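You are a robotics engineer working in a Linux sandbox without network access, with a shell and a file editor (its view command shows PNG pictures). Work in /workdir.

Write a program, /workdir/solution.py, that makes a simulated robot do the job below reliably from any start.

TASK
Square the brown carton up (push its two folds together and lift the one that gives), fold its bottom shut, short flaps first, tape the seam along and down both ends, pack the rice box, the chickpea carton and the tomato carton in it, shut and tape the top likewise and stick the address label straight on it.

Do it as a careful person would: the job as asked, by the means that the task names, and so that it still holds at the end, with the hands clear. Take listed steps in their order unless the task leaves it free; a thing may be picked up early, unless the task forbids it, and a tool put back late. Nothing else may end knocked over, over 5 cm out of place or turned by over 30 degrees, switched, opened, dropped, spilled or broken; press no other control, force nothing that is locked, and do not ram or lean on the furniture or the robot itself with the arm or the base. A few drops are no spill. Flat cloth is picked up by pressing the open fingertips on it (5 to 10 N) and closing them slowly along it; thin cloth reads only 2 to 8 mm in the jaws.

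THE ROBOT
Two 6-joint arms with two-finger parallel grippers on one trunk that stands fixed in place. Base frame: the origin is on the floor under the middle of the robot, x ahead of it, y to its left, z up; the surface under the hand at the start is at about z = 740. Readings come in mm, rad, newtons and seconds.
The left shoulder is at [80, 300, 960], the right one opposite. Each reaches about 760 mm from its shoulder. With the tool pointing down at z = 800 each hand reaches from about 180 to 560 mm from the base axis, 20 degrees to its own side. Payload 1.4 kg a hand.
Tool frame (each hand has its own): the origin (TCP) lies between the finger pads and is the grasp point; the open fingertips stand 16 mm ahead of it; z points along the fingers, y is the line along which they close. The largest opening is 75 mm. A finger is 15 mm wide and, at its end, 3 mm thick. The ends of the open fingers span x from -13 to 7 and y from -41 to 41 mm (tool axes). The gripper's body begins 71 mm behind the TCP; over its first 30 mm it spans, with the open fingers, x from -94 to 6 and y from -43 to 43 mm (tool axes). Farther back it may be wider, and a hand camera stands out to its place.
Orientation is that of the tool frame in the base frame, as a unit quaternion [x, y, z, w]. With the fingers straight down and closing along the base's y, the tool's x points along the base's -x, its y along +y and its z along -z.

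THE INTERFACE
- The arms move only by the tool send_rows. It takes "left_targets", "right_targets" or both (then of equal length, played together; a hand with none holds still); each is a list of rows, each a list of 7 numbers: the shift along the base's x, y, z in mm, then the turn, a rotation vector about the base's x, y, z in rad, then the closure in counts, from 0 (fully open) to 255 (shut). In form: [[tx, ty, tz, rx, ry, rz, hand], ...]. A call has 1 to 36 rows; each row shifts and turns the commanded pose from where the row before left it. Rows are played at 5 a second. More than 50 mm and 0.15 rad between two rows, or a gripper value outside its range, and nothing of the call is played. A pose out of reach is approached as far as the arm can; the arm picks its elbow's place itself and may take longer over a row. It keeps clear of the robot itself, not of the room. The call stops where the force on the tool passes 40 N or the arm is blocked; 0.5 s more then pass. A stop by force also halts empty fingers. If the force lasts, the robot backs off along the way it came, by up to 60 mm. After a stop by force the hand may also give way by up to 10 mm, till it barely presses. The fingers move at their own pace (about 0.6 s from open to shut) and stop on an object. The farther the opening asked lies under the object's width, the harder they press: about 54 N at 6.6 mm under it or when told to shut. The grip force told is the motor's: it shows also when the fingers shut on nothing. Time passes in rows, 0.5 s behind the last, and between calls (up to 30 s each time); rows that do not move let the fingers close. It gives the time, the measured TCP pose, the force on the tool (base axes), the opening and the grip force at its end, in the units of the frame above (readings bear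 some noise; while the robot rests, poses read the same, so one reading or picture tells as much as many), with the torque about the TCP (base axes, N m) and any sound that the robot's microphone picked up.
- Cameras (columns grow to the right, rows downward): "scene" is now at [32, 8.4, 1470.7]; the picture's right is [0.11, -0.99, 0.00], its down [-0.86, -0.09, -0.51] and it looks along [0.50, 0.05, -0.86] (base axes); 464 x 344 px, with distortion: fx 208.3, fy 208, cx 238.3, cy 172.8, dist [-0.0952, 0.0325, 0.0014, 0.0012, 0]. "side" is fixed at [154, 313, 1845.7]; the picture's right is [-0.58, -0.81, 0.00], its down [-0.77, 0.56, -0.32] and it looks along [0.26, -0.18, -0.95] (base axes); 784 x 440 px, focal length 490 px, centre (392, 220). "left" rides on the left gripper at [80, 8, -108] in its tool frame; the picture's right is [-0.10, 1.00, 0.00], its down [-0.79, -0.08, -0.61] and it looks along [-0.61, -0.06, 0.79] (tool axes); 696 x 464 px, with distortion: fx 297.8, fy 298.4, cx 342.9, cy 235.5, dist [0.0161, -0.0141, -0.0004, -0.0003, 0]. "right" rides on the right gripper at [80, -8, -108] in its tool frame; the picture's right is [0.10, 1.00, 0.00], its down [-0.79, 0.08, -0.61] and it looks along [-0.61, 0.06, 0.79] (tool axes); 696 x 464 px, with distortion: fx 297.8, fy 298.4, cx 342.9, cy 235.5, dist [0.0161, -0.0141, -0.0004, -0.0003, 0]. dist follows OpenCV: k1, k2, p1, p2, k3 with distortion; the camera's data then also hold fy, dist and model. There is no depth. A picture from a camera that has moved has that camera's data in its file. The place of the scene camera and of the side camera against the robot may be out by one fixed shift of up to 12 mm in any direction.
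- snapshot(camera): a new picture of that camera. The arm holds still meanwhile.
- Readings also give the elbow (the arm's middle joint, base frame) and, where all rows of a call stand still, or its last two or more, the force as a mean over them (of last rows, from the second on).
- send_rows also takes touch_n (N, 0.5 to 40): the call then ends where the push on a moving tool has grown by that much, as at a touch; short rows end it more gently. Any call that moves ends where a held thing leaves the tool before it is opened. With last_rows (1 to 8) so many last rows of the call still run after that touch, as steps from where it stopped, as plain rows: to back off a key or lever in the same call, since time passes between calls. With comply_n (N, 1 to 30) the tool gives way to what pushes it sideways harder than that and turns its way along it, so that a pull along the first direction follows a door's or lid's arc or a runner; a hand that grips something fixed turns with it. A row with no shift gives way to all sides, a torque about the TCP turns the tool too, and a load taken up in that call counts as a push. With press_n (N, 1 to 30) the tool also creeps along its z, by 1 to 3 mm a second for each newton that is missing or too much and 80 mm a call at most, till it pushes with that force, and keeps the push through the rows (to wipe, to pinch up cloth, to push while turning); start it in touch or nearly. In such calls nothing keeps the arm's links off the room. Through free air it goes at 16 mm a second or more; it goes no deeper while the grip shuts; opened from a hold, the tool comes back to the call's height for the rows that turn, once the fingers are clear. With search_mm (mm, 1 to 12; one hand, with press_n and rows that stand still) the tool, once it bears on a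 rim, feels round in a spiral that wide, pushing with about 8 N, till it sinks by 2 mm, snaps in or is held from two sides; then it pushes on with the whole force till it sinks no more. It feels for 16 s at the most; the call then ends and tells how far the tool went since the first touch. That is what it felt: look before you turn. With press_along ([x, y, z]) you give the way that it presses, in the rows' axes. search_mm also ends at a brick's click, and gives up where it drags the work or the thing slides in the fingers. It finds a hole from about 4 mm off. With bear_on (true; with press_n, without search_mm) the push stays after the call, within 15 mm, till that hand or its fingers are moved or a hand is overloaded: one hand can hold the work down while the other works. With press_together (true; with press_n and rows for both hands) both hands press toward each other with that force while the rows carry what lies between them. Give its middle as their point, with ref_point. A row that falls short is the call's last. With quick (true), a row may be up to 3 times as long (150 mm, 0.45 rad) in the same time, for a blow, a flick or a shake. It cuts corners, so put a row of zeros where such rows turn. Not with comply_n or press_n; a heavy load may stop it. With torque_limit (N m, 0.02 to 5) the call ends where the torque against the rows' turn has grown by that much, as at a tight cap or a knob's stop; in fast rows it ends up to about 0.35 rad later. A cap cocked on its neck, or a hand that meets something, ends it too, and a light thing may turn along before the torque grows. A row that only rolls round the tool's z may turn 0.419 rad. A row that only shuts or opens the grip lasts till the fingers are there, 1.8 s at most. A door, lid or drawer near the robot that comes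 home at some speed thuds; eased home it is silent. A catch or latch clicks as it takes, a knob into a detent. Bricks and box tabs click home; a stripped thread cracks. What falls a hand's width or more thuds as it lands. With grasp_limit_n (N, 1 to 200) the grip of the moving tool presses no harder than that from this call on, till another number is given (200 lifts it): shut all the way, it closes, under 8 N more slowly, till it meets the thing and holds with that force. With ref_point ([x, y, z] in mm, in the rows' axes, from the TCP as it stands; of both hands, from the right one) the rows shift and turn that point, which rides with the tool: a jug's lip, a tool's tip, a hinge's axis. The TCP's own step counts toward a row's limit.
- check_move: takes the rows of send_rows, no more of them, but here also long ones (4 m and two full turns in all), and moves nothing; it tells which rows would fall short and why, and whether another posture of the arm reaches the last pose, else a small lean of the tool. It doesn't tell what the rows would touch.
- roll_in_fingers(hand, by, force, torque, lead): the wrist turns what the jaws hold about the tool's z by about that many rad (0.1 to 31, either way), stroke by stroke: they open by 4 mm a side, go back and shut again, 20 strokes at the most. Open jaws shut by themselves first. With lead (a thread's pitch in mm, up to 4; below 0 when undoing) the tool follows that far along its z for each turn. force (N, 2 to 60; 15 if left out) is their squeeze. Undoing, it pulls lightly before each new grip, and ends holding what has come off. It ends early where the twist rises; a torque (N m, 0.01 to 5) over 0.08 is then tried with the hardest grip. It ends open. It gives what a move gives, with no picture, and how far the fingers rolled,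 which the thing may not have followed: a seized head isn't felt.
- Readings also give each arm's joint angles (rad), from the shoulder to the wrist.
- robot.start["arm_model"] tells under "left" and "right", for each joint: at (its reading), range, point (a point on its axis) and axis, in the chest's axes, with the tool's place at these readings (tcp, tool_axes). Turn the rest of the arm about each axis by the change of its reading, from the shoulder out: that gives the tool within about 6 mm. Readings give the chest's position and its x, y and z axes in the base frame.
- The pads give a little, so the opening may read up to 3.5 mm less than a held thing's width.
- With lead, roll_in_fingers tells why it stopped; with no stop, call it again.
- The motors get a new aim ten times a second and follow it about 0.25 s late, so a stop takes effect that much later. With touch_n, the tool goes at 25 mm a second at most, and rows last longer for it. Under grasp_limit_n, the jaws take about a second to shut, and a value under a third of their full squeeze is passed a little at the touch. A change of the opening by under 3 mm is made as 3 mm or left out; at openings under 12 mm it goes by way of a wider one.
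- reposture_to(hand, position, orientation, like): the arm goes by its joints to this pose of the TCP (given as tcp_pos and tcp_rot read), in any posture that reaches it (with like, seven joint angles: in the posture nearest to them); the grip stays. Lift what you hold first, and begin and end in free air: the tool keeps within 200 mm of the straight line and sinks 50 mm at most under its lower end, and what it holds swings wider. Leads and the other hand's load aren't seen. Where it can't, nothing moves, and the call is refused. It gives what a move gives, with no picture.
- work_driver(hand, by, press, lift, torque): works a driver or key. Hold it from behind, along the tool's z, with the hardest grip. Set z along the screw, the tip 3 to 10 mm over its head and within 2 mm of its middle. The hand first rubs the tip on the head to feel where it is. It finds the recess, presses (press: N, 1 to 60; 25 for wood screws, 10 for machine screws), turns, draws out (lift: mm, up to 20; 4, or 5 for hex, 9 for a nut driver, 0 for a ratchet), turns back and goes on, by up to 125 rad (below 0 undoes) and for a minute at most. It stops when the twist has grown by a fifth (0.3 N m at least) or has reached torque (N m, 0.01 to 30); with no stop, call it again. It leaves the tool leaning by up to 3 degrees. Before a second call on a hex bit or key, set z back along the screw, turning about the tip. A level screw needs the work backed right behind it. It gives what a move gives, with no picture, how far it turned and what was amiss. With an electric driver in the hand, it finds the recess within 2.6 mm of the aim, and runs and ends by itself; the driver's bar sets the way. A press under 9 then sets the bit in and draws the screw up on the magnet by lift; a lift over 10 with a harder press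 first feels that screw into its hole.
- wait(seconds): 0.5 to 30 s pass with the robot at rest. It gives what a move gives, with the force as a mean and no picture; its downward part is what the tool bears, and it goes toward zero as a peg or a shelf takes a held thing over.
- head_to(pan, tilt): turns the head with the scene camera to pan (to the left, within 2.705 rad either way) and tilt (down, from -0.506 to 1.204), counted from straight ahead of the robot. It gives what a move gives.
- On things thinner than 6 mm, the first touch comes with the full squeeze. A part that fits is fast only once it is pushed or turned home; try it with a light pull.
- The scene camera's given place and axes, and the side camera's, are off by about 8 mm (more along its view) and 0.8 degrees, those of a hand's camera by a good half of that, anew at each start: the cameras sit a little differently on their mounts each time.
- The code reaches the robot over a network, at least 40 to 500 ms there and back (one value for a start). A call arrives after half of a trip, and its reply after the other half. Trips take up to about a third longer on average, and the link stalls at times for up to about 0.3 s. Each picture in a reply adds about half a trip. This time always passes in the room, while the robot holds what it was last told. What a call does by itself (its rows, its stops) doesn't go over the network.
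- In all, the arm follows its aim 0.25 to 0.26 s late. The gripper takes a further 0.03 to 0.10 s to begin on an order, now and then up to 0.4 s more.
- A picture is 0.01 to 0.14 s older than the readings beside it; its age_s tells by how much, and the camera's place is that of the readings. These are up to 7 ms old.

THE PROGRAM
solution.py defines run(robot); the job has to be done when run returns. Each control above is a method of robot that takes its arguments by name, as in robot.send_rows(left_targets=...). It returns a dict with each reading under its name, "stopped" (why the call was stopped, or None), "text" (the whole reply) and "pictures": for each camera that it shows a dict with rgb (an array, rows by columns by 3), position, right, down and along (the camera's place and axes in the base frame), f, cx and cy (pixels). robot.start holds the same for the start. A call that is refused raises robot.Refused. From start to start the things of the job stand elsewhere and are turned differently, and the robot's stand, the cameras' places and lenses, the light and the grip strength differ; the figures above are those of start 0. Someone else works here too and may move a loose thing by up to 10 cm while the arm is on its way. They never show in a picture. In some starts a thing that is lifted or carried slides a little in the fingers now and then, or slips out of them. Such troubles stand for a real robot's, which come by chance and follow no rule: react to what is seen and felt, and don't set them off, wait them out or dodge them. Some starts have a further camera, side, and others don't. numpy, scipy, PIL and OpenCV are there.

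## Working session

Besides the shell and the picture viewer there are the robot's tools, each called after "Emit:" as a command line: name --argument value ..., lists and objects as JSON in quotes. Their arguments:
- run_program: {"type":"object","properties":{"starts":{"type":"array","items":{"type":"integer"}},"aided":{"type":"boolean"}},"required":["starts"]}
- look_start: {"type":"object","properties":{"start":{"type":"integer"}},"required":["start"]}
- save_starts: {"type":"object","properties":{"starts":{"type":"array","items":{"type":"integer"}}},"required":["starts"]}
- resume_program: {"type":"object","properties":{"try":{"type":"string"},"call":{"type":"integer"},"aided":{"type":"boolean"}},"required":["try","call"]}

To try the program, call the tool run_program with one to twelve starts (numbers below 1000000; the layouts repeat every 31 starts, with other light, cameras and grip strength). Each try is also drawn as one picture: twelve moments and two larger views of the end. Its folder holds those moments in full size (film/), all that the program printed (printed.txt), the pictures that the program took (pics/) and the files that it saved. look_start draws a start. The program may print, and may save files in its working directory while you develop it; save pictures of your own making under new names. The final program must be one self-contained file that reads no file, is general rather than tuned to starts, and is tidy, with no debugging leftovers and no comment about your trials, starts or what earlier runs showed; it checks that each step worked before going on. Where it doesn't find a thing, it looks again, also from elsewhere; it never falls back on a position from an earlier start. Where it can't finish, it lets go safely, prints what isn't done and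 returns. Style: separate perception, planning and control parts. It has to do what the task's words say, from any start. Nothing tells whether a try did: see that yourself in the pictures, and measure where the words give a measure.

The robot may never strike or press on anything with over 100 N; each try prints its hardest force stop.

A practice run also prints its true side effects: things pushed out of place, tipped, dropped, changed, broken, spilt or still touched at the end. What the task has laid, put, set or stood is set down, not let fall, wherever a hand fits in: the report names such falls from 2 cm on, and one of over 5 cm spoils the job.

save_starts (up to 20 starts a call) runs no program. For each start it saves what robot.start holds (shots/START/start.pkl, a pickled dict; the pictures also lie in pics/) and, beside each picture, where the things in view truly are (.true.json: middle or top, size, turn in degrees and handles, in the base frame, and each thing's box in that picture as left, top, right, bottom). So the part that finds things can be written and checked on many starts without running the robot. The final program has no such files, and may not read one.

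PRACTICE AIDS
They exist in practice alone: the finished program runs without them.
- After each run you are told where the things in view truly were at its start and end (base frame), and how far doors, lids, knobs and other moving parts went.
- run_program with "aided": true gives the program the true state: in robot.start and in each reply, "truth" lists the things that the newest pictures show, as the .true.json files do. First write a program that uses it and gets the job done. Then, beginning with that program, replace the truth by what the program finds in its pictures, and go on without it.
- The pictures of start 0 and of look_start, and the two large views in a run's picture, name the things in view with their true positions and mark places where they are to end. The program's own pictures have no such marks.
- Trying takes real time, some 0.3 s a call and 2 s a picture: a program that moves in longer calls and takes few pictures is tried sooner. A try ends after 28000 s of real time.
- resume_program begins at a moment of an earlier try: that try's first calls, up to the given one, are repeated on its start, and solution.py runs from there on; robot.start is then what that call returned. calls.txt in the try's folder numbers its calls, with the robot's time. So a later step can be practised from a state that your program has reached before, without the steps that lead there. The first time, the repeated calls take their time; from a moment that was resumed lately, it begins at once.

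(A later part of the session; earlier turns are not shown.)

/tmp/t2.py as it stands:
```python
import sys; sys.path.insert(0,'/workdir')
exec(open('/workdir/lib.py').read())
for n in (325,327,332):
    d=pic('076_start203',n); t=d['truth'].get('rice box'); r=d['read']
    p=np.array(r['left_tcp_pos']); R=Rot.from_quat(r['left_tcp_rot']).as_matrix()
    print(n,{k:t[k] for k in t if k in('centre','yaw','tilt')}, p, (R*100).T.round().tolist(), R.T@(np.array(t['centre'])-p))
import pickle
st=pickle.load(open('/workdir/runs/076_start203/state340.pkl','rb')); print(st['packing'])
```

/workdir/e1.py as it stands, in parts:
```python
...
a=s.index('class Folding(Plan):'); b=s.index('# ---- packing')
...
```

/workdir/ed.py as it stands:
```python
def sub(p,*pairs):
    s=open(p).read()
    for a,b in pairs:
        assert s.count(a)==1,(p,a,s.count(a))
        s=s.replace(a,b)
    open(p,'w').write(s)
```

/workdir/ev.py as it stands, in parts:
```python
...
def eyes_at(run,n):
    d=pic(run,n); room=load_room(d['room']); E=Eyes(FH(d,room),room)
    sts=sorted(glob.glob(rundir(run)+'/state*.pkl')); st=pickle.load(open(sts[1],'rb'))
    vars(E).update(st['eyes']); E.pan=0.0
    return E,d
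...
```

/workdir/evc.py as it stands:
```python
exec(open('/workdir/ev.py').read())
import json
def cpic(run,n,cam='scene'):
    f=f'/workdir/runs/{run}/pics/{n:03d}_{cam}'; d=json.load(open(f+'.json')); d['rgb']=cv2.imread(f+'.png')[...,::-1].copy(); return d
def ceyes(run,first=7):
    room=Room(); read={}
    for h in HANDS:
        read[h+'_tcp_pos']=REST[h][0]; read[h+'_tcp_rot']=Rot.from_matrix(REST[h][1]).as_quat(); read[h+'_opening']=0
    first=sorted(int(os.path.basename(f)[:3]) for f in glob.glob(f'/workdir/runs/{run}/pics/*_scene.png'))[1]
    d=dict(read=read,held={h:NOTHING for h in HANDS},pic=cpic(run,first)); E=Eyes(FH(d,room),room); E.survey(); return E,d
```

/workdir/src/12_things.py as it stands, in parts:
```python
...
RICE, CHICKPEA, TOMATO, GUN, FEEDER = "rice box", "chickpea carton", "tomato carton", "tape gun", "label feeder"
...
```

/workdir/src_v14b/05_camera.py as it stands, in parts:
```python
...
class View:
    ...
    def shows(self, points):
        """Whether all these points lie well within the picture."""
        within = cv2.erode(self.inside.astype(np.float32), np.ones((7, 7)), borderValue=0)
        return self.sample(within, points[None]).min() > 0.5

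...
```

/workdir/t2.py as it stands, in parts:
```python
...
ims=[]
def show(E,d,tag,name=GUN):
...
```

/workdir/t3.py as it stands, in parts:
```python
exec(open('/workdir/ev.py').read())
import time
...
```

```bash
cd /workdir && cat src/14_eyes.py
```

```text
# ---------------------------------------------------------------- perception: finding the things

# The cameras are checked on the robot itself: on its top, and on the end of a finger (tool frame, y from its pad).
PLATFORM = Box((45, 0, 892), (224, 816, 0)).corners()[::2]
FINGER_END = np.array([(5.4, 0, 16), (-2.7, 0, 16), (5.4, 2.6, 16), (-26, 0, -10), (6, 7.6, -10), (6, 0, -10)])
HEAD = vec(30, 0, 1470)
COLOUR_OF = {RICE: "orange", CHICKPEA: "yellow", TOMATO: "red"}
STRIPE = 9.0  # an item's face is pale along one edge


def appearance(name, pose, size):
    """Pairs of a colour and the solids that show it, each hiding those before it; the last is the sharpest."""
    def box(centre, measures):
        return Box(centre, measures).moved(pose).corners()

    if name == GUN:
        centre, axes = compose(pose, (GUN_PARTS[1].centre, np.eye(3)))
        side = np.sign(axes[:, 2] @ (HEAD - centre))
        roll, hub = disc(centre, ROLL_RADIUS, axes, 48), disc(centre + 26 * side * axes[:, 2], 37, axes)
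        if axes[2, 2] > 0.7:
            return [("orange", [roll]), ("red", [box((-89, -16.7, 0), (128, 23, 34)), hub])]
        plate = [GUN_PLATE @ axes.T + pose[0]] * int(side < 0)
        return [("orange", [roll]), ("red", [hub]), ("any", plate), ("red", [box((-102, -16.7, 0), (102, 23, 34))])]
    if name == FEEDER:
        return [("dark", [box((0, 26, -39), (106, 108, 72))]), ("white", [box((0, 0, 0), LABEL + (0,))[::2]])]
    return [(COLOUR_OF[name], [box((0, 0, 0), size)])]


def layers_of(name, pose, size, evidence):
    """The same with the evidence for each colour; an item also has to stand out from what is around it."""
    layers = [(evidence[colour], solids) for colour, solids in appearance(name, pose, size)]
    if name in ITEMS:
        return [(-layers[0][0], [Box((0, 0, 0), size + vec(44, 44, 0)).moved(pose).corners()])] + layers
    return layers


def evidence_for(name, colours, rim):
    if name in ITEMS:
        return {COLOUR_OF[name]: colours.filled(COLOUR_OF[name], rim, rim)}
    if name == FEEDER:
        return {"dark": colours["dark"], "white": colours.filled("white", rim + 3)}
    return {"orange": colours.filled("orange", 3), "red": colours.filled("red", 3), "any": 0 * colours["red"]}


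def placed(x):
    """A pose from x, y, heading and height, and from two tilts if they are given."""
    return vec(x[0], x[1], x[3]), turn(EZ, x[2]) @ pose_of([0, 0, 0, *x[4:], 0, 0, 0])[1]


def parameters(pose):
    return vec(pose[0][0], pose[0][1], heading(pose[1][:, 0]), pose[0][2])


class Eyes:
    """Looks with the head's camera and the hands' ones, and tells the room what it finds."""
    TILT = 1.1

    def __init__(self, hands, room):
        self.hands, self.room = hands, room
        self.mounts, self.greys, self.pan = {}, {}, None
        self.brown = None  # where the scene camera sees the carton's colour without the carton

    def scene(self, pan=0.0, sheen=0):
        if pan != self.pan:
            self.hands.robot.head_to(pan=pan, tilt=self.TILT)
            self.count()  # DEV
            self.pan = pan
        picture = self.hands.picture("scene")
        if "scene" not in self.mounts:
            self.check_head(View(picture, 1.0))
        view = View(picture, 1.0, self.mounts["scene"])
        return view, Colours(view, view.covered(self.arms(), 10), self.greys["scene"], sheen)

    def hand_view(self, hand, sheen=0):
        view = View(self.hands.picture(hand), 0.6, self.mounts[hand])
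        return view, Colours(view, self.behind_fingers(view, hand), self.greys[hand], sheen)

    def behind_fingers(self, view, hand):
        return view.covered(self.hands.spheres(hand)[:2 * len(FINGER) + 12], 1)

    def arms(self):
        """Spheres that fill both arms down to their feet."""
        feet = [np.append(ARM[hand].base + EZ * height, 45) for hand in HANDS for height in (-40, 70)]
        return np.vstack([whole_arm(hand, self.hands.spheres(hand)) for hand in HANDS] + feet)

    # ---- the first look

    def survey(self):
        self.mounts.pop("scene", None)
        view, colours = self.scene()
        self.room.edge = self.table_edge(view, colours)
        self.room.sign = self.sign(view, colours)
        self.room.carton = self.flat_carton(view, colours)
        self.room.poses.clear()
        for name in (GUN, FEEDER, *ITEMS):
            self.find(name, (view, colours))
        things = self.room.carton.solids() + [solid for name in self.room.poses for solid in self.solids(name)]
        before_table = view.on_level(view.pixels(), TABLE)[..., 0] < self.room.edge + 6
        brown = (colours["card"] > -0.2) & colours.known & (cv2.dilate(view.mask(things), np.ones((9, 9))) == 0)
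        self.brown = before_table | (cv2.dilate(brown.astype(np.uint8), np.ones((3, 3))) > 0)

    def check_head(self, view):
        warm, hidden = view.rgb @ vec(1.5, 0, -1), view.covered(self.arms(), 0) | ~view.inside
        evidence = (1.7 - warm / np.median(warm[~hidden & (view.mask([PLATFORM]) > 0)])) * ~hidden
        self.calibrate("scene", view, hidden, evidence, [PLATFORM], (7, 7, 10, 0.6, 0.6, 0.6))

    def check_hand(self, hand):
        view, (p, R) = View(self.hands.picture(hand), 0.6), self.hands.pose(hand)
        ends = [(FINGER_END + EY * self.hands.opening(hand) / 2) * vec(1, side, 1) @ R.T + p for side in (1, -1)]
        self.calibrate(hand, view, self.behind_fingers(view, hand) | ~view.inside, -1.2 * np.log(view.rgb.sum(2) + 20),
                       ends, (4, 4, 5, 0.45, 0.45, 0.45))

    def calibrate(self, camera, view, hidden, evidence, solids, leeway):
        """Finds how a camera sits on its mount, and how it shows the grey table."""
        def shown(error):
            p, R = compose(compose(view.told, inverse(pose_of(error))), inverse(view.told))
            return [solid @ R.T + p for solid in solids]

        mount, found = snap(view, evidence.astype(np.float32), shown, np.zeros(6), leeway, 13)
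        print('   mount', camera, mount, round(found, 2))  # DEV
        pixels = view.rgb[(view.mask([Box((520, 0, TABLE), (300, 900, 0)).corners()]) > 0) & ~hidden]
        warm = (pixels[:, 0] - pixels[:, 2]) / (pixels[:, 0] + pixels[:, 2] + 10)
        pixels = pixels[warm < np.percentile(warm, 10) + 0.08]
        self.greys[camera] = np.median(pixels[pixels[:, 1] > 0.7 * np.median(pixels[:, 1])], 0)
        self.mounts[camera] = mount if found > 0.25 else np.zeros(6)

    @staticmethod
    def table_edge(view, colours):
        share = np.mean(view.sample(colours["grey"], grid((206, -400, TABLE), 2 * EX, 4 * EY, 140, 200)) > 0, 1)
        return 206.0 + 2 * np.argmax(np.minimum(share[:-12], share[12:]) > 0.15)

    def sign(self, view, colours):
        white = view.sample(colours["white"], grid((self.room.edge + 510, -330, TABLE), 4 * EX, 4 * EY, 20, 200)) > 0
        columns = np.flatnonzero(white.mean(0) > 0.15)
        return -330.0 + (np.clip(4 * columns[0] - 15, 0, 220) if len(columns) > 70 else 0)

    def flat_carton(self, view, colours):
        card, grey = colours["card"], colours["grey"]

        def look(x):
            carton = Carton(x[:2], x[2], flat=True)
            return [(grey, [Box(carton.box.centre, 2 * carton.box.half + (50, 50, 0), x[2]).corners()]), (card, carton.solids())]

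        _, mean, x = search(view, look, [(450, 80, psi) for psi in range(50, 135, 8)], 70)
        x, found = snap(view, card, lambda x: look(x)[1][1], x, (20, 20, 5), 7)
        print('   flat carton', x, round(mean, 2), round(found, 2))  # DEV
        if mean < 0.4 or found < 0.35:
            raise Failure("the flat carton is not to be seen")
        return Carton(x[:2], x[2], flat=True)

    # ---- loose things

    def solids(self, name):
        return [solid for _, solids in appearance(name, self.room.poses[name], self.room.sizes.get(name)) for solid in solids]

    def on_table(self, name, sight=None, sheen=0):
        """Looks for a thing all over the table; the head turns if it does not show straight ahead."""
        aside = 0.6 * SIDE[HAND_FOR.get(name, "left")]
        far_out = name in self.room.poses and abs(self.room.poses[name][0][1]) > 660
        pans = (aside, 0.0, -aside) if far_out else (0.0, aside, -aside)
        return any(self.locate(name, *(sight if sight and not pan else self.scene(pan, sheen))) for pan in pans)

    def find(self, name, sight=None):
        if not (self.on_table(name, sight) or name in ITEMS and self.on_table(name, sheen=12)):
            raise Failure("the %s is not to be seen" % name)

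    def sighting(self, name, view, colours, posture):
        """Where a thing shows best on the table in a posture: the evidence for it, whether it is plain, and its pose."""
        room, size = self.room, self.room.sizes.get(name)
        height = TABLE + (GUN_HEIGHT if name == GUN else FEEDER_HEIGHT if name == FEEDER else size[2] / 2)
        others = [solid for other in room.poses if other != name and (name == GUN or other not in ITEMS) for solid in self.solids(other)]
        free = (view.mask(others + (room.carton.solids() if room.carton_in_way else [])) == 0) \
            & (np.abs(view.on_level(view.pixels(), height)[..., 0] - room.edge - 230) < 330)
        evidence = {colour: image * free for colour, image in evidence_for(name, colours, 2).items()}

        def look(x):
            return layers_of(name, compose(placed(x), posture), size, evidence)

        turns = range(-175, 180 if name == GUN else 0, 10)
        x = search(view, look, [(450, y, yaw, height) for y in (-450, 0, 450) for yaw in turns], 90)[2]
        score, mean, x = search(view, look, [x + vec(0, 0, yaw, 0) for yaw in range(-12, 13, 3)], 6)
        x, _ = snap(view, look(x)[-1][0], lambda x: look(x)[-1][1], x, (10, 10, 4, 0.01), 3)
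        coloured = slide(view, look(x)[1:], 0)[1]
        self.told(name, x, mean, coloured, score)  # DEV
        corners = np.vstack([solid for _, solids in look(x)[name in ITEMS:] for solid in solids])
        plain = mean >= {GUN: 0.27, FEEDER: 0.45}.get(name, 0.55) and coloured >= 0.05 and view.shows(corners)
        if name in ITEMS and name in room.poses:
            before = heading(room.poses[name][1][:, 1]) - 90
            x[2] = before + wrap(x[2] - before, 180)
        return score, plain, compose(placed(x), posture)

    def locate(self, name, view, colours):
        _, plain, pose = self.sighting(name, view, colours, posture_of(self.room.poses.get(name, FLAT)))
        if plain:
            self.room.poses[name] = pose
        return plain

    def askew(self, name):
        """Whether a thing that fell may stand, or lie on its face; an item that stands can look like one that lies."""
        sight = self.scene(0.3 * SIDE[HAND_FOR[name]])
        flat = self.sighting(name, *sight, FLAT)
        other = max((self.sighting(name, *sight, posture) for posture in self.room.postures(name)), key=lambda s: s[0])
        askew = other[1] and other[0] > flat[0] * (0.9 if name in ITEMS else 1.0)
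        if askew or flat[1]:
            self.room.poses[name] = (other if askew else flat)[2]
        return askew

    def close_up(self, hand, name, within, sheen):
        """A thing's pose as the hand's readings would have it, or None if it is not so near to where it was thought to be."""
        view, colours = self.hand_view(hand, sheen * (name in ITEMS))
        size, evidence, guess = self.room.sizes.get(name), evidence_for(name, colours, 10), parameters(self.room.poses[name])
        heights, leeway = (range(-21, 22, 7), (8, 2.5, 2.5)) if name == GUN else ((0,), (6, 1.5, 1.5))
        posture = posture_of(self.room.poses[name])
        _, mean, x = search(view, lambda x: layers_of(name, compose(placed(x), posture), size, evidence),
                            [guess + vec(0, 0, yaw, height) for yaw in (-12, -6, 0, 6, 12) for height in heights], 40)
        if name in ITEMS:
            size, evidence = size - STRIPE * EY, {COLOUR_OF[name]: colours.filled(COLOUR_OF[name], 5)}
        evidence = layers_of(name, placed(x), size, evidence)[-1][0]

        def solids(x):
            return appearance(name, compose(placed(x), posture), size)[-1][1]

        x, found = snap(view, evidence, solids, np.append(x, (0, 0)), (12, 12, 6, *leeway), 15)
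        p, R = placed(x)
        if name in ITEMS:
            bands = [np.median(view.sample(view.rgb[..., 1], grid(p + R @ (size * vec(-0.3, side / 2, 0.5)), R[:, 0] * 2,
                                                                  R[:, 1] * side, 30, 19)), 0) for side in (1, -1)]
            pale = [np.mean(band[1:6]) - np.mean(band[12:]) for band in bands]
            p = p + R[:, 1] * STRIPE / 2 * np.sign(pale[0] - pale[1])
        self.told(name, np.concatenate([p[:2], x[2:]]), mean, found)  # DEV
        if found < 0.3 or mean + found < 0.8 or np.linalg.norm(x[:2] - guess[:2]) > within:
            return None
        return p, turn(EZ, x[2]) @ posture[1]

    def label_close_up(self, guess):
        """The same for the label on its feeder, which lies level: a tilt that it shows is one of the hand."""
        view, colours = self.hand_view("left")
        evidence, guess = evidence_for(FEEDER, colours, 0), parameters(guess)
        x = search(view, lambda x: layers_of(FEEDER, placed(x), None, evidence),
                   [guess + vec(0, 0, 0, height) for height in range(-28, 29, 7)], 40)[2]
        x, found = snap(view, evidence["white"], lambda x: appearance(FEEDER, placed(x), None)[-1][1],
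                        np.append(x, (0, 0)), (12, 12, 4, 10, 2.5, 2.5), 7)
        self.told(FEEDER, x, found)  # DEV
        if found < 0.55 or np.linalg.norm(x[:2] - guess[:2]) > 35:
            return None
        (p, R), level, tip = placed(x), turn(EZ, x[2]), self.hands.tip("left")
        return tip + level @ R.T @ (p - tip), level

    def share(self, hand, colour, solid):
        """How much of a solid shows a colour, and not in deep shade, to a hand's camera."""
        view, colours = self.hand_view(hand)
        mask = view.mask([solid])
        return np.sum((colours.filled(colour, 5) > 0) * (colours["dark"] < -0.3) * mask) / max(mask.sum(), 1)

    # ---- the carton

    def card(self, view, colours):
        things = view.mask([solid for name in self.room.poses for solid in self.solids(name)])
        return colours["card"] * (~self.brown & (things == 0))

    def fit_carton(self, view, evidence, carton, reach=45, again=2):
        """The carton where it shows best near its expected place: the evidence for it, whether it is plain, and the carton."""
        def at(x):
            return carton.but(xy=x[:2], psi=x[2], skew=x[3])

        def solids(x):
            return at(x).solids()

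        skews = (0,) if not carton.limp else (8, 22) if carton.tip == 0 else (-12, 0, 12)
        guesses = [(*carton.centre[:2], carton.psi + yaw * bool(reach), skew) for yaw in (0, -9, 9, -20, 20) for skew in skews]
        x = search(view, lambda x: [(evidence, solids(x))], guesses, reach)[2]
        x, found = snap(view, evidence, solids, x, (10, 10, 4, 15), 6)
        score, mean, _ = slide(view, [(evidence, solids(x))], 0)
        self.told_carton(at(x), x, score, mean, found)  # DEV
        if abs(x[2] - carton.psi) > 14 and again:
            return self.fit_carton(view, evidence, at(x), reach, again - 1)
        return score, mean > 0.45 and found > 0.35, at(x)

    def face(self, view, corner, along, across):
        """A strip of a face of the carton: how bright it is, and how much warmer its middle is than its sides."""
        r, _, b = np.moveaxis(view.sample(view.rgb, grid(corner, along / 54, across / 40, 55, 41)) / self.greys["scene"], -1, 0)
        warm = (r - b) / (r + b + 0.08)
        return np.median(r[:, :12]), warm[:, 17:24].mean(1) - np.median(warm[:, [0, 1, 39, 40]])

    def right_way_up(self, view, c):
        """An open top is dark, and the tape shows on the face where it is."""
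        if c.flat or c.short:
            return True
        depth, corner = np.ptp(c.box.corners() @ c.ahead), c.box.centre * vec(1, 1, 0) - c.left * 80 + EZ * c.box.corners()[:, 2].max()
        light, top = self.face(view, corner - c.ahead * 65, c.left * 160, c.ahead * 130)
        near = self.face(view, corner - c.ahead * depth / 2 - EZ * 25, c.left * 160, -EZ * 127)[1]
        print('     faces', c.tip, round(light, 2), round(np.median(top), 2), round(np.median(near), 2))  # DEV
        return (light < 0.96) == c.open and (c.tip % 180 or (np.median(near) > 0.13) == (c.tip == 360)) and \
            (np.median(top) > 0.13) == ((c.tip, c.shut) in ((90, 1), (270, 2)))

    def find_carton(self, *states):
        """Finds the carton in the likeliest of these states. Gives the number of that one, or None if it does not show."""
        view, colours = self.scene()
        evidence = self.card(view, colours)
        for reach in (45, 130):
            fits = [self.fit_carton(view, evidence, state, reach) for state in states or [self.room.carton]]
            best = int(np.argmax([score * (1 + (len(fits) > 1 and self.right_way_up(view, c))) for score, _, c in fits]))
            if fits[best][1]:
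                self.room.carton = fits[best][2]
                return best
        return None

    def carton_moved(self):
        """Whether the carton, which the arms may hide in part, is clearly elsewhere than it was seen before."""
        view, colours = self.scene()
        evidence, before = self.card(view, colours), self.room.carton
        there = self.fit_carton(view, evidence, before, 0)
        score, _, now = self.fit_carton(view, evidence, before)
        return now.distance(before) > 14 and (score > there[0] + 0.05 * abs(score) or there[1] and there[2].distance(before) > 14)

    def find_roller(self, carton, centre):
        """How far along the seam and ahead of it the gun's roller is, by the black end that it turns to the camera."""
        view = self.scene()[0]

        def arc(radius, angles):
            return [(carton.left * np.sin(a) - EZ * np.cos(a)) * radius - carton.ahead * 25 for a in np.radians(angles)]

        places = grid(centre - carton.left * 24 - carton.ahead * 30, carton.left * 1.5, carton.ahead * 1.5, 33, 41)
        light = np.log(view.rgb[..., 0] + 8)
        black, beside = ([view.sample(light, places + d) for d in points] for points in (
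            arc(6, (-70, -25, 25, 70)), arc(21, (-60, -30, 0, 30, 60))))
        contrast = cv2.GaussianBlur(np.mean(beside, 0) - np.mean(black, 0), (5, 5), 0) * (1 - 0.25 * np.linspace(-1, 1, 41) ** 2)
        best = np.unravel_index(np.argmax(contrast), contrast.shape)
        self.told_roller(carton, places[best], contrast[best])  # DEV
        return carton.offsets(places[best])[:2] if contrast[best] > 0.5 else None

    def taped_share(self):
        """How much of the upper seam has tape on both its sides."""
        view, c = self.scene()[0], self.room.carton
        share = np.mean(self.face(view, c.point(-108, -60, c.rim), c.left * 216, c.ahead * 120)[1] > 0.13)
        print('   taped', round(share, 2))  # DEV
        return share

    def find_label(self):
        """The label's offsets on the carton's top and its angle to the seam, or None if it is not there."""
        view, colours = self.scene()
        c, white = self.room.carton, colours.filled("white", 5)

        def solids(x):
            return appearance(FEEDER, placed([*x, c.rim]), None)[-1][1]

        white = np.where(view.mask(c.solids()) > 0, white, -1).astype(np.float32)
        _, mean, x = search(view, lambda x: [(white, solids(x))], [(*c.centre[:2], c.psi + yaw) for yaw in range(0, 180, 10)], 30)
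        x, _ = snap(view, white, solids, x, (10, 10, 6), 3)
        found = np.append(c.offsets(np.append(x[:2], 0))[:2], wrap(x[2] - c.psi - 90, 180))
        print('   label', found, round(mean, 2))  # DEV
        return found if mean > 0.4 else None
```

```bash
cd /workdir && python3 - <<'E'
import cv2,numpy as np,glob
rows=[]
for s,ns in ((430,(23,41,46,48)),(413,(23,41,46,48)),(422,(124,129,131,133))):
    r=[]
    for n in ns:
        f=sorted(glob.glob(f'runs/107_start{s}/p*_scene.jpg'),key=lambda f:abs(int(f.split('/p')[-1][:3])-n))[0]
        im=cv2.imread(f); im=cv2.resize(im,(464,344)); cv2.putText(im,f'{s} {f[-13:-10]}',(5,20),0,0.6,(0,255,0),2); r.append(im)
    rows.append(np.hstack(r))
cv2.imwrite('v/a.png',np.vstack(rows))
E
grep -A14 'TO FACE' runs/107_start430/log.txt | cut -c1-200 | head -60; grep -A24 'RECOVER' runs/107_start413/log.txt | cut -c1-200 | head -40
```

```text
=== TO FACE
 42 t 84.6 | r [654 -507 891] e[0.3 5.9 4.7] r[0 -1 0] F[-3 0 -1] o0.0 
 43 t 86.4 | r [654 -507 821] e[9.1 -2.5 6.9] r[0 -2 1] F[0 2 5] o0.0 
 44 t 91.0 | r [530 -490 931] e[0.8 -4. -3.5] r[0 0 0] F[-1 0 -1] o0.0 
 45 t 96.0 | r [135 -565 990] e[0.9 -0.5 -0.1] r[0 0 0] F[0 -2 0] o0.0 
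=== RECOVER
 46 picture scene
   saw tape [312 664  24] [0.0, -0.14, 0.0] 
   saw tape [ 548 -552  147] [0.31, -0.31, 240.13] 
   saw tape [ 562 -556  147] [0.58, 0.04, 394.97] 
   saw tape [ 537 -534  150] [0.17, -0.43, 143.06] 
   saw tape [406 687 143] [-1.0, -1.0, -inf] 
   saw tape [866 795 -77] [-1.0, -1.0, -inf] 
 48 picture scene
   saw tape [ 178 -615  -75] [0.0, -0.0, 0.0] 
=== RECOVER
 46 picture scene
   saw tape [ 838 -868  149] [0.03, 0.0, 11.56] ERR [ 299.3 -281.1  -20. ] -5
   saw tape [ 489 -573  -49] [0.48, -0.35, 253.66] ERR [-49.8  14.1 -20. ] 157
   saw tape [ 506 -568  154] [0.58, -0.01, 375.46] ERR [-33.3  18.6 -20. ] 0
   saw tape [ 464 -555  -58] [0.21, -0.71, 117.29] ERR [-75.1  31.6 -20. ] 147
   saw tape [ 626 -652 -161] [0.03, 0.05, 20.66] ERR [ 87.3 -65.2 -20. ] 44
   saw tape [ 819 -824  -98] [0.02, 0.0, 11.71] ERR [ 280.4 -237.5  -20. ] 108
 48 picture scene
   saw tape [ 825 -897  102] [0.03, 0.0, 15.08] ERR [ 286.1 -309.6  -20. ] -52
 50 picture scene
   saw tape [ 840 -840 -153] [0.01, -0.0, 5.24] ERR [ 300.7 -253.4  -20. ] 53
 52 picture scene
   saw tape [ 903  548 -184] [0.0, 0.0, 0.04] ERR [ 363.7 1135.4  -20. ] 22
=== DROP 2
 54 picture scene
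   saw tape [ 826 -831 -119] [0.03, 0.0, 14.91] ERR [ 286.5 -243.9  -20. ] 87
 56 picture scene
   saw tape [ 819 -823 -115] [0.02, -0.01, 6.02] ERR [ 280.3 -236.2  -20. ] 91
 58 picture scene
   saw tape [ 904  559 -181] [0.0, 0.0, 0.03] ERR [ 364.6 1146.   -20. ] 25
!!! Failure('the tape gun is not to be seen')
 60 picture scene
   saw tape [ 838 -829 -157] [0.02, 0.0, 12.96] ERR [ 298.9 -241.8  -20. ] 49
 62 picture scene
```

View /workdir/v/a.png

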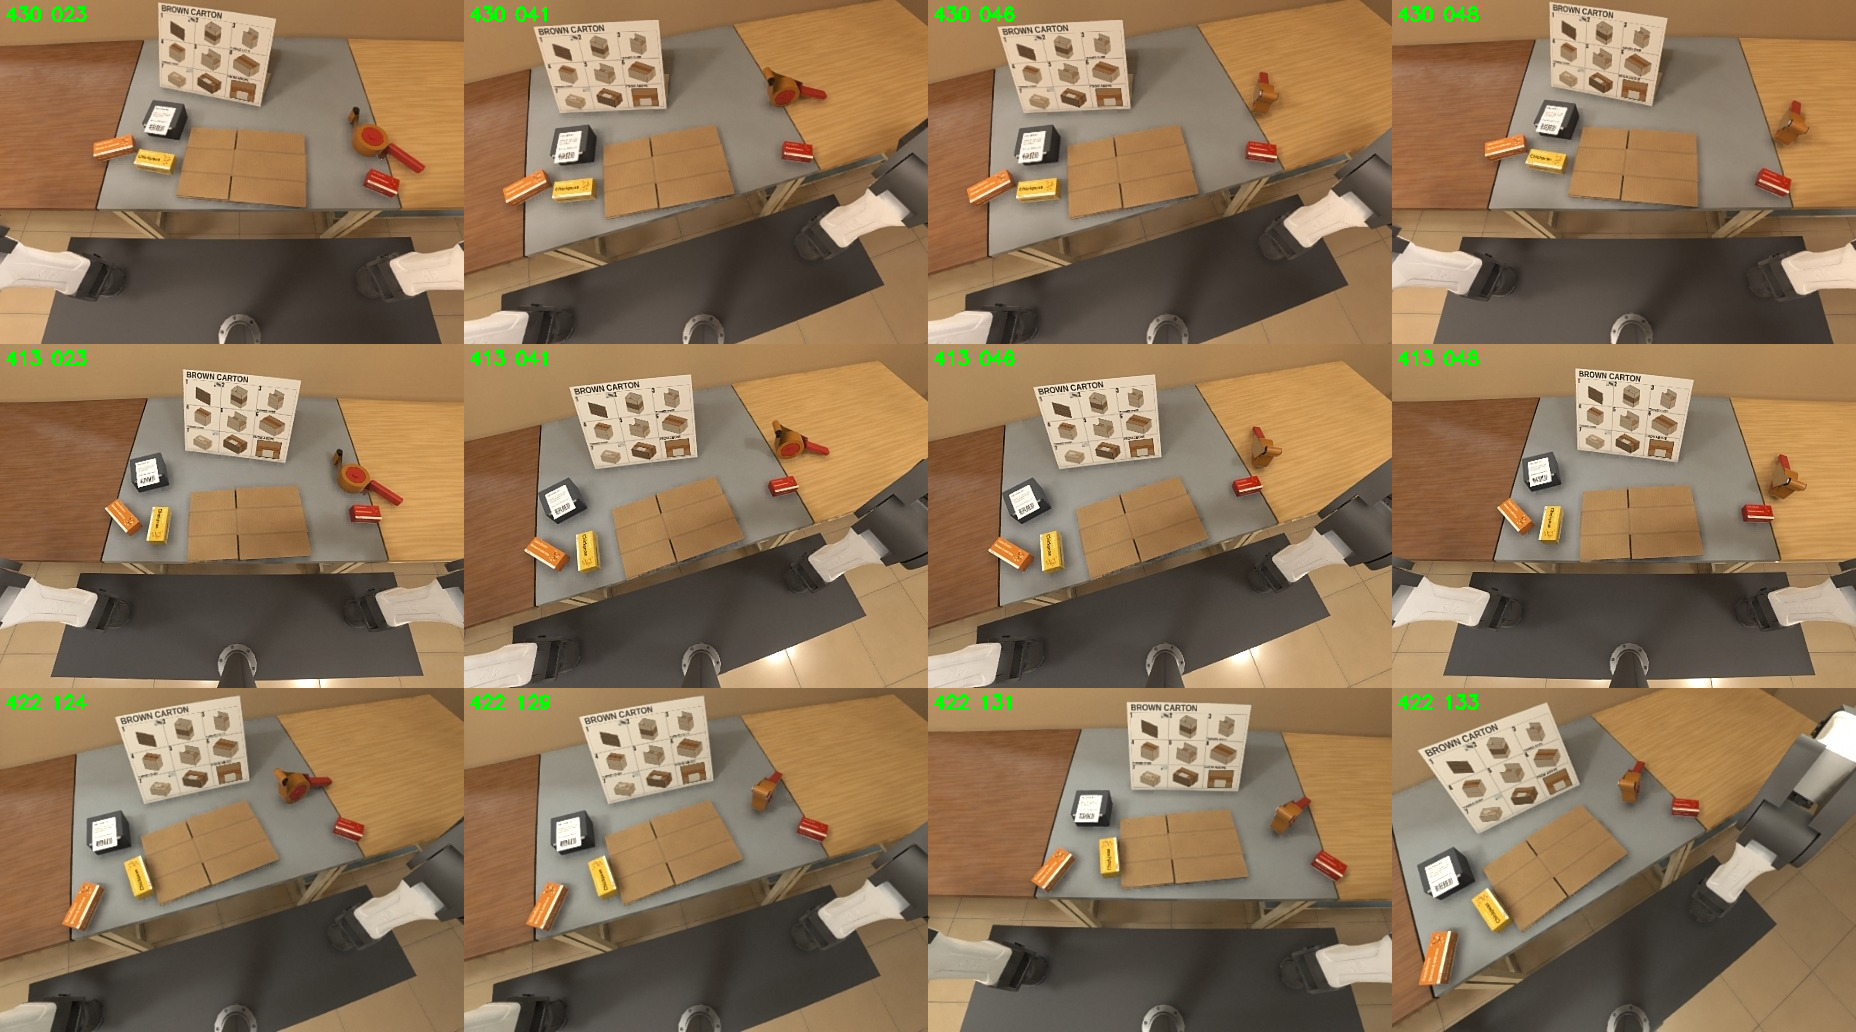

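```bash
cd /workdir && python3 - <<'E'
from ed import sub
sub('src/14_eyes.py',("""        plain = mean >= {GUN: 0.27, FEEDER: 0.45}.get(name, 0.55) and coloured >= 0.05 and view.shows(corners)
""","""        end_on = name == GUN and abs(posture[1][2, 2]) < 0.7 and mean > 0.45 and coloured > -0.25  # the roll hides the red parts
        plain = mean >= {GUN: 0.27, FEEDER: 0.45}.get(name, 0.55) and (coloured >= 0.05 or end_on) and view.shows(corners)
"""))
E
grep -A9 'RECOVER' runs/107_start422/log.txt | tail -9 | cut -c1-120
cat src/*.py > lib.py.tmp; head -c 600 lib.py; echo; cat t2.py | head -40
```

```text
129 picture scene
   saw tape [ 414  686 -187] [-1.0, -1.0, -inf] 
   saw tape [ 553 -420  134] [0.29, -0.04, 187.02] 
   saw tape [ 558 -427  134] [0.33, 0.0, 236.43] 
   saw tape [506 676 -17] [-1.0, -1.0, -inf] 
   saw tape [ 287  637 -187] [-1.0, -1.0, -inf] 
   saw tape [808 777 -37] [-1.0, -1.0, -inf] 
131 picture scene
   saw tape [ 195 -652  124] [0.0, -0.0, 0.0] 
import glob,pickle,json,sys,os
for f in sorted(glob.glob('/workdir/src/*.py')): exec(compile(open(f).read(),f,'exec'))
from tools_mont import mont
np.set_printoptions(precision=1,suppress=True,linewidth=200)
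def start(i): return pickle.load(open(f'/workdir/shots/{i}/start.pkl','rb'))
def truth(i):
    T={}
    for f in glob.glob(f'/workdir/shots/{i}/pics/*.true.json'):
        for t in json.load(open(f))['things']: T[t['name']]=t
    return T
def rundir(run): return sorted(glob.glob('/workdir/runs/*'))[-1] if run=='last' else glob.glob('/workdir/runs/%s*'%run)[0]
def pic(run,n): return pickle.
exec(open('/workdir/evc.py').read())
import os,re,time
ims=[]
def show(E,d,tag,name=GUN):
    v,c=E.scene(E.pan); t0=time.time()
    ly=E.sighting(name,v,c); la=LAST['a']
    res=[E.sighting(name,v,c,p)+(LAST['a'],) for p in E.room.postures(name)]
    k=int(np.argmax([r[0] for r in res]))
    best=res[k] if res[k][0]>ly[0] else ly
    print(tag,'lying',np.round(ly[0]),int(ly[1]),np.round(la[:2],2).tolist(),'| other',np.round([r[0] for r in res]),int(res[k][1]),np.round(res[k][3][:2],2).tolist(),'ASKEW %d'%k if res[k][0]>ly[0] and res[k][1] else '',best[2][0].round(),round(heading(best[2][1][:,0])),round(time.time()-t0,1))
    if not np.isfinite(best[0]): return
    im=draw(v,[s for _,ss in appearance(name,best[2],None) for s in ss],z=2); u,w=(v.project(best[2][0])*2).astype(int)
    im=np.pad(im,((100,100),(100,100),(0,0))); ims.append(im[w:w+200,u:u+200])
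for run,ns,carton in (('104_start423',(596,598,600),Carton((420,-100),90,tip=270,shut=2)),('104_start430',(265,267,269,271),Carton((455,-120),98,tip=90,shut=1)),
   ('104_start420',(260,262),Carton((470,-200),98,tip=90,shut=1)),('104_start419',(194,195,196,210,212,214,216),Carton((462,-112),95,tip=90,short=92,long=(50,50)))):
    E,d=ceyes(run); E.room.carton=carton
    for n in (RICE,CHICKPEA,TOMATO): E.room.poses.pop(n)
    d['pic']=cpic(run,ns[0]); print(E.find_carton(),E.room.carton.centre,E.room.carton.psi)
    for n in ns: d['pic']=cpic(run,n); show(E,d,run[-3:]+' %d'%n)
for f in sorted(glob.glob('runs/*/log.txt')):
    run=f.split('/')[1]
    if int(run[:3])<75: continue
    L=open(f).read().split('\n')
    for i,l in enumerate(L):
        if l.startswith("!!! Dropped('the") and 'hand lost' in l:
            for j in range(i,min(i+14,len(L)-1)):
                m=re.match(r'\s*(\d+) picture scene',L[j])
                if m and L[j+1].strip().startswith('saw'):
                    if L[j+1].split()[1]=='tape':
                        try: E,d=eyes_at(run,int(m.group(1)))
                        except Exception as e: break
                        if run=='101_start366': E.room.carton=E.room.carton.but(xy=(445.3,-55),psi=113.4)
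                        show(E,d,run+' '+m.group(1))
                    break
ims+=[ims[0]*0]*(-len(ims)%7)
cv2.imwrite('v/a.png',np.vstack([np.hstack(ims[i:i+7]) for i in range(0,len(ims),7)]))
```

```bash
cd /workdir && python3 - <<'E'
from ed import sub
sub('src/14_eyes.py',("""        end_on = name == GUN and abs(posture[1][2, 2]) < 0.7 and mean > 0.45 and coloured > -0.25  # the roll hides the red parts
        plain = mean >= {GUN: 0.27, FEEDER: 0.45}.get(name, 0.55) and (coloured >= 0.05 or end_on) and view.shows(corners)
""","""        least = -0.25 if name == GUN and abs(posture[1][2, 2]) < 0.7 else 0.05  # a standing roll can hide the red parts
        plain = mean >= {GUN: 0.27, FEEDER: 0.45}.get(name, 0.55) and coloured >= least and view.shows(corners)
"""))
E
cat > t7.py <<'E'
exec(open('/workdir/ev.py').read())
import time
src=open('t2.py').read(); ims=[]; exec(src[src.index('def show'):src.index('for run,ns')])
for run,ns in (('107_start430',(41,46,48,50)),('107_start413',(41,46,48,50)),('107_start422',(124,129,131,133)),('107_start410',(64,69,74,79))):
    for n in ns:
        E,d=eyes_at(run,n); show(E,d,run[-3:]+' %d'%n)
ims+=[ims[0]*0]*(-len(ims)%4)
cv2.imwrite('v/a.png',cv2.resize(np.vstack([np.hstack(ims[i:i+4]) for i in range(0,len(ims),4)]),None,fx=1.4,fy=1.4))
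E
python3 t7.py
```

```text
Traceback (most recent call last):
  File "/workdir/t7.py", line 6, in <module>
    E,d=eyes_at(run,n); show(E,d,run[-3:]+' %d'%n)
                        ~~~~^^^^^^^^^^^^^^^^^^^^^^
  File "<string>", line 3, in show
TypeError: Eyes.sighting() missing 1 required positional argument: 'posture'
```

View /workdir/v/a.png

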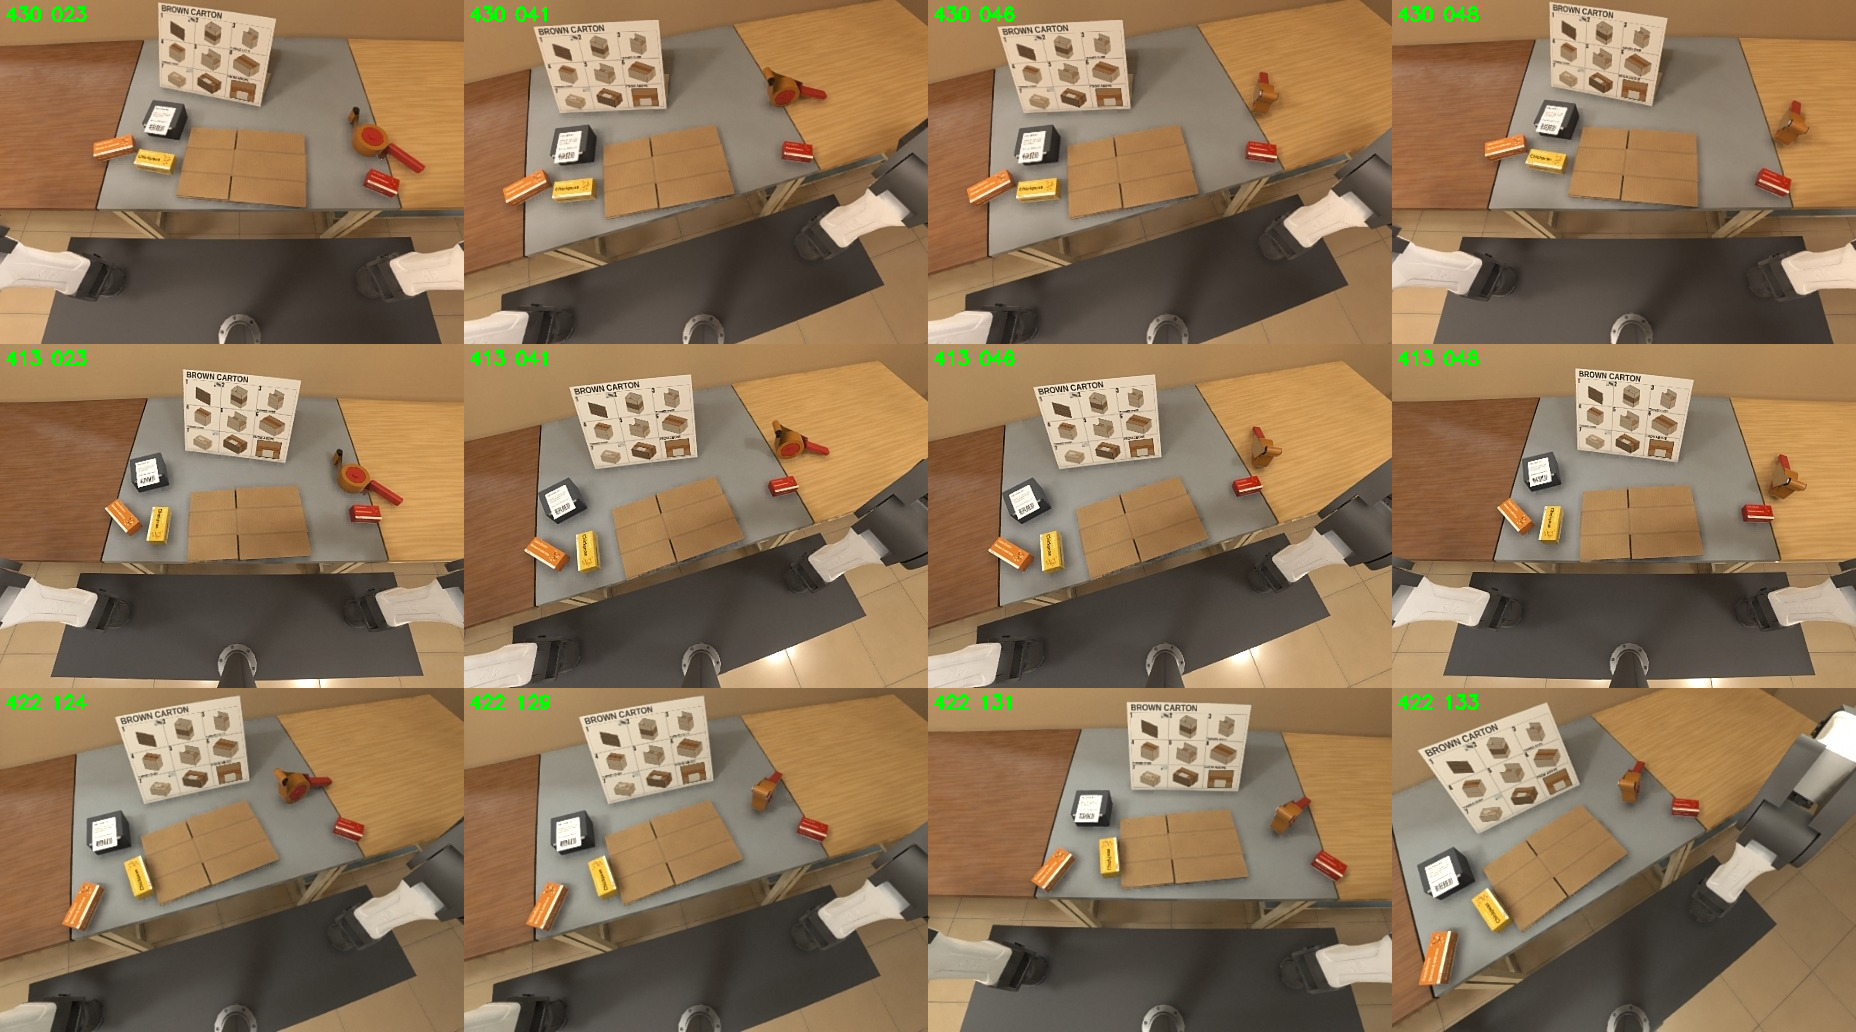

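```bash
cd /workdir && sed -i 's/ly=E.sighting(name,v,c);/ly=E.sighting(name,v,c,FLAT);/' t2.py && python3 t7.py
```

```text
430 41 lying -inf 0 [-1.0, -1.0] | other [488. 770. 366. 351. 303.] 1 [0.65, 0.69] ASKEW 1 [ 592. -539.  790.] 82 5.8
430 46 lying 0.0 0 [0.0, -0.14] | other [240. 395. 143. -inf -inf] 1 [0.58, 0.04] ASKEW 1 [ 592. -576.  790.] 147 5.2
430 48 lying 0.0 0 [0.0, -0.0] | other [322. 509. 179.   0.   0.] 1 [0.6, 0.09] ASKEW 1 [ 582. -568.  790.] 146 8.3
430 50 lying 3.0 0 [0.02, -1.0] | other [213. 351. 136.   3.   4.] 1 [0.58, 0.01] ASKEW 1 [ 588. -573.  790.] 147 5.0
413 41 lying 150.0 0 [0.14, -0.21] | other [518. 774. 375. 370. 325.] 1 [0.74, 0.67] ASKEW 1 [ 541. -577.  790.] 77 4.8
413 46 lying 12.0 0 [0.03, 0.0] | other [254. 375. 117.  21.  12.] 1 [0.58, -0.01] ASKEW 1 [ 538. -585.  790.] 154 4.6
413 48 lying 15.0 0 [0.03, 0.0] | other [294. 455. 129.  73.  15.] 1 [0.56, 0.04] ASKEW 1 [ 543. -584.  790.] 154 4.9
413 50 lying 5.0 0 [0.01, -0.0] | other [227. 304. 106.  17.   5.] 1 [0.55, 0.03] ASKEW 1 [ 537. -583.  790.] 153 4.4
422 124 lying -inf 0 [-1.0, -1.0] | other [419. 549. 138. 211. -inf] 1 [0.52, 0.65] ASKEW 1 [ 599. -444.  790.] 102 4.9
422 129 lying -inf 0 [-1.0, -1.0] | other [187. 236. -inf -inf -inf] 1 [0.33, 0.0] ASKEW 1 [ 583. -454.  790.] 134 4.3
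422 131 lying 0.0 0 [0.0, -0.0] | other [259. 344.   0.   0.   0.] 1 [0.43, 0.03] ASKEW 1 [ 584. -452.  790.] 134 5.0
422 133 lying -inf 0 [-1.0, -1.0] | other [230. 278. -inf   0. -inf] 1 [0.4, 0.03] ASKEW 1 [ 583. -455.  790.] 134 4.4
410 64 lying 61.0 0 [0.07, -0.05] | other [291. 385. 409. 235. 118.] 1 [0.56, 0.05] ASKEW 2 [ 601. -481.  806.] -67 5.5
410 69 lying -inf 0 [-1.0, -1.0] | other [500. 623. 442. 316.  86.] 1 [0.65, 0.72] ASKEW 1 [ 567. -460.  790.] -54 4.7
410 74 lying -inf 0 [-1.0, -1.0] | other [453. 687. 560. 188. 157.] 1 [0.68, 0.57] ASKEW 1 [ 547. -473.  790.] -71 4.6
410 79 lying 986.0 1 [0.72, 0.68] | other [292. 378. 340. 360. 386.] 1 [0.46, 0.15]  [ 428. -474.  769.] -86 5.0
```

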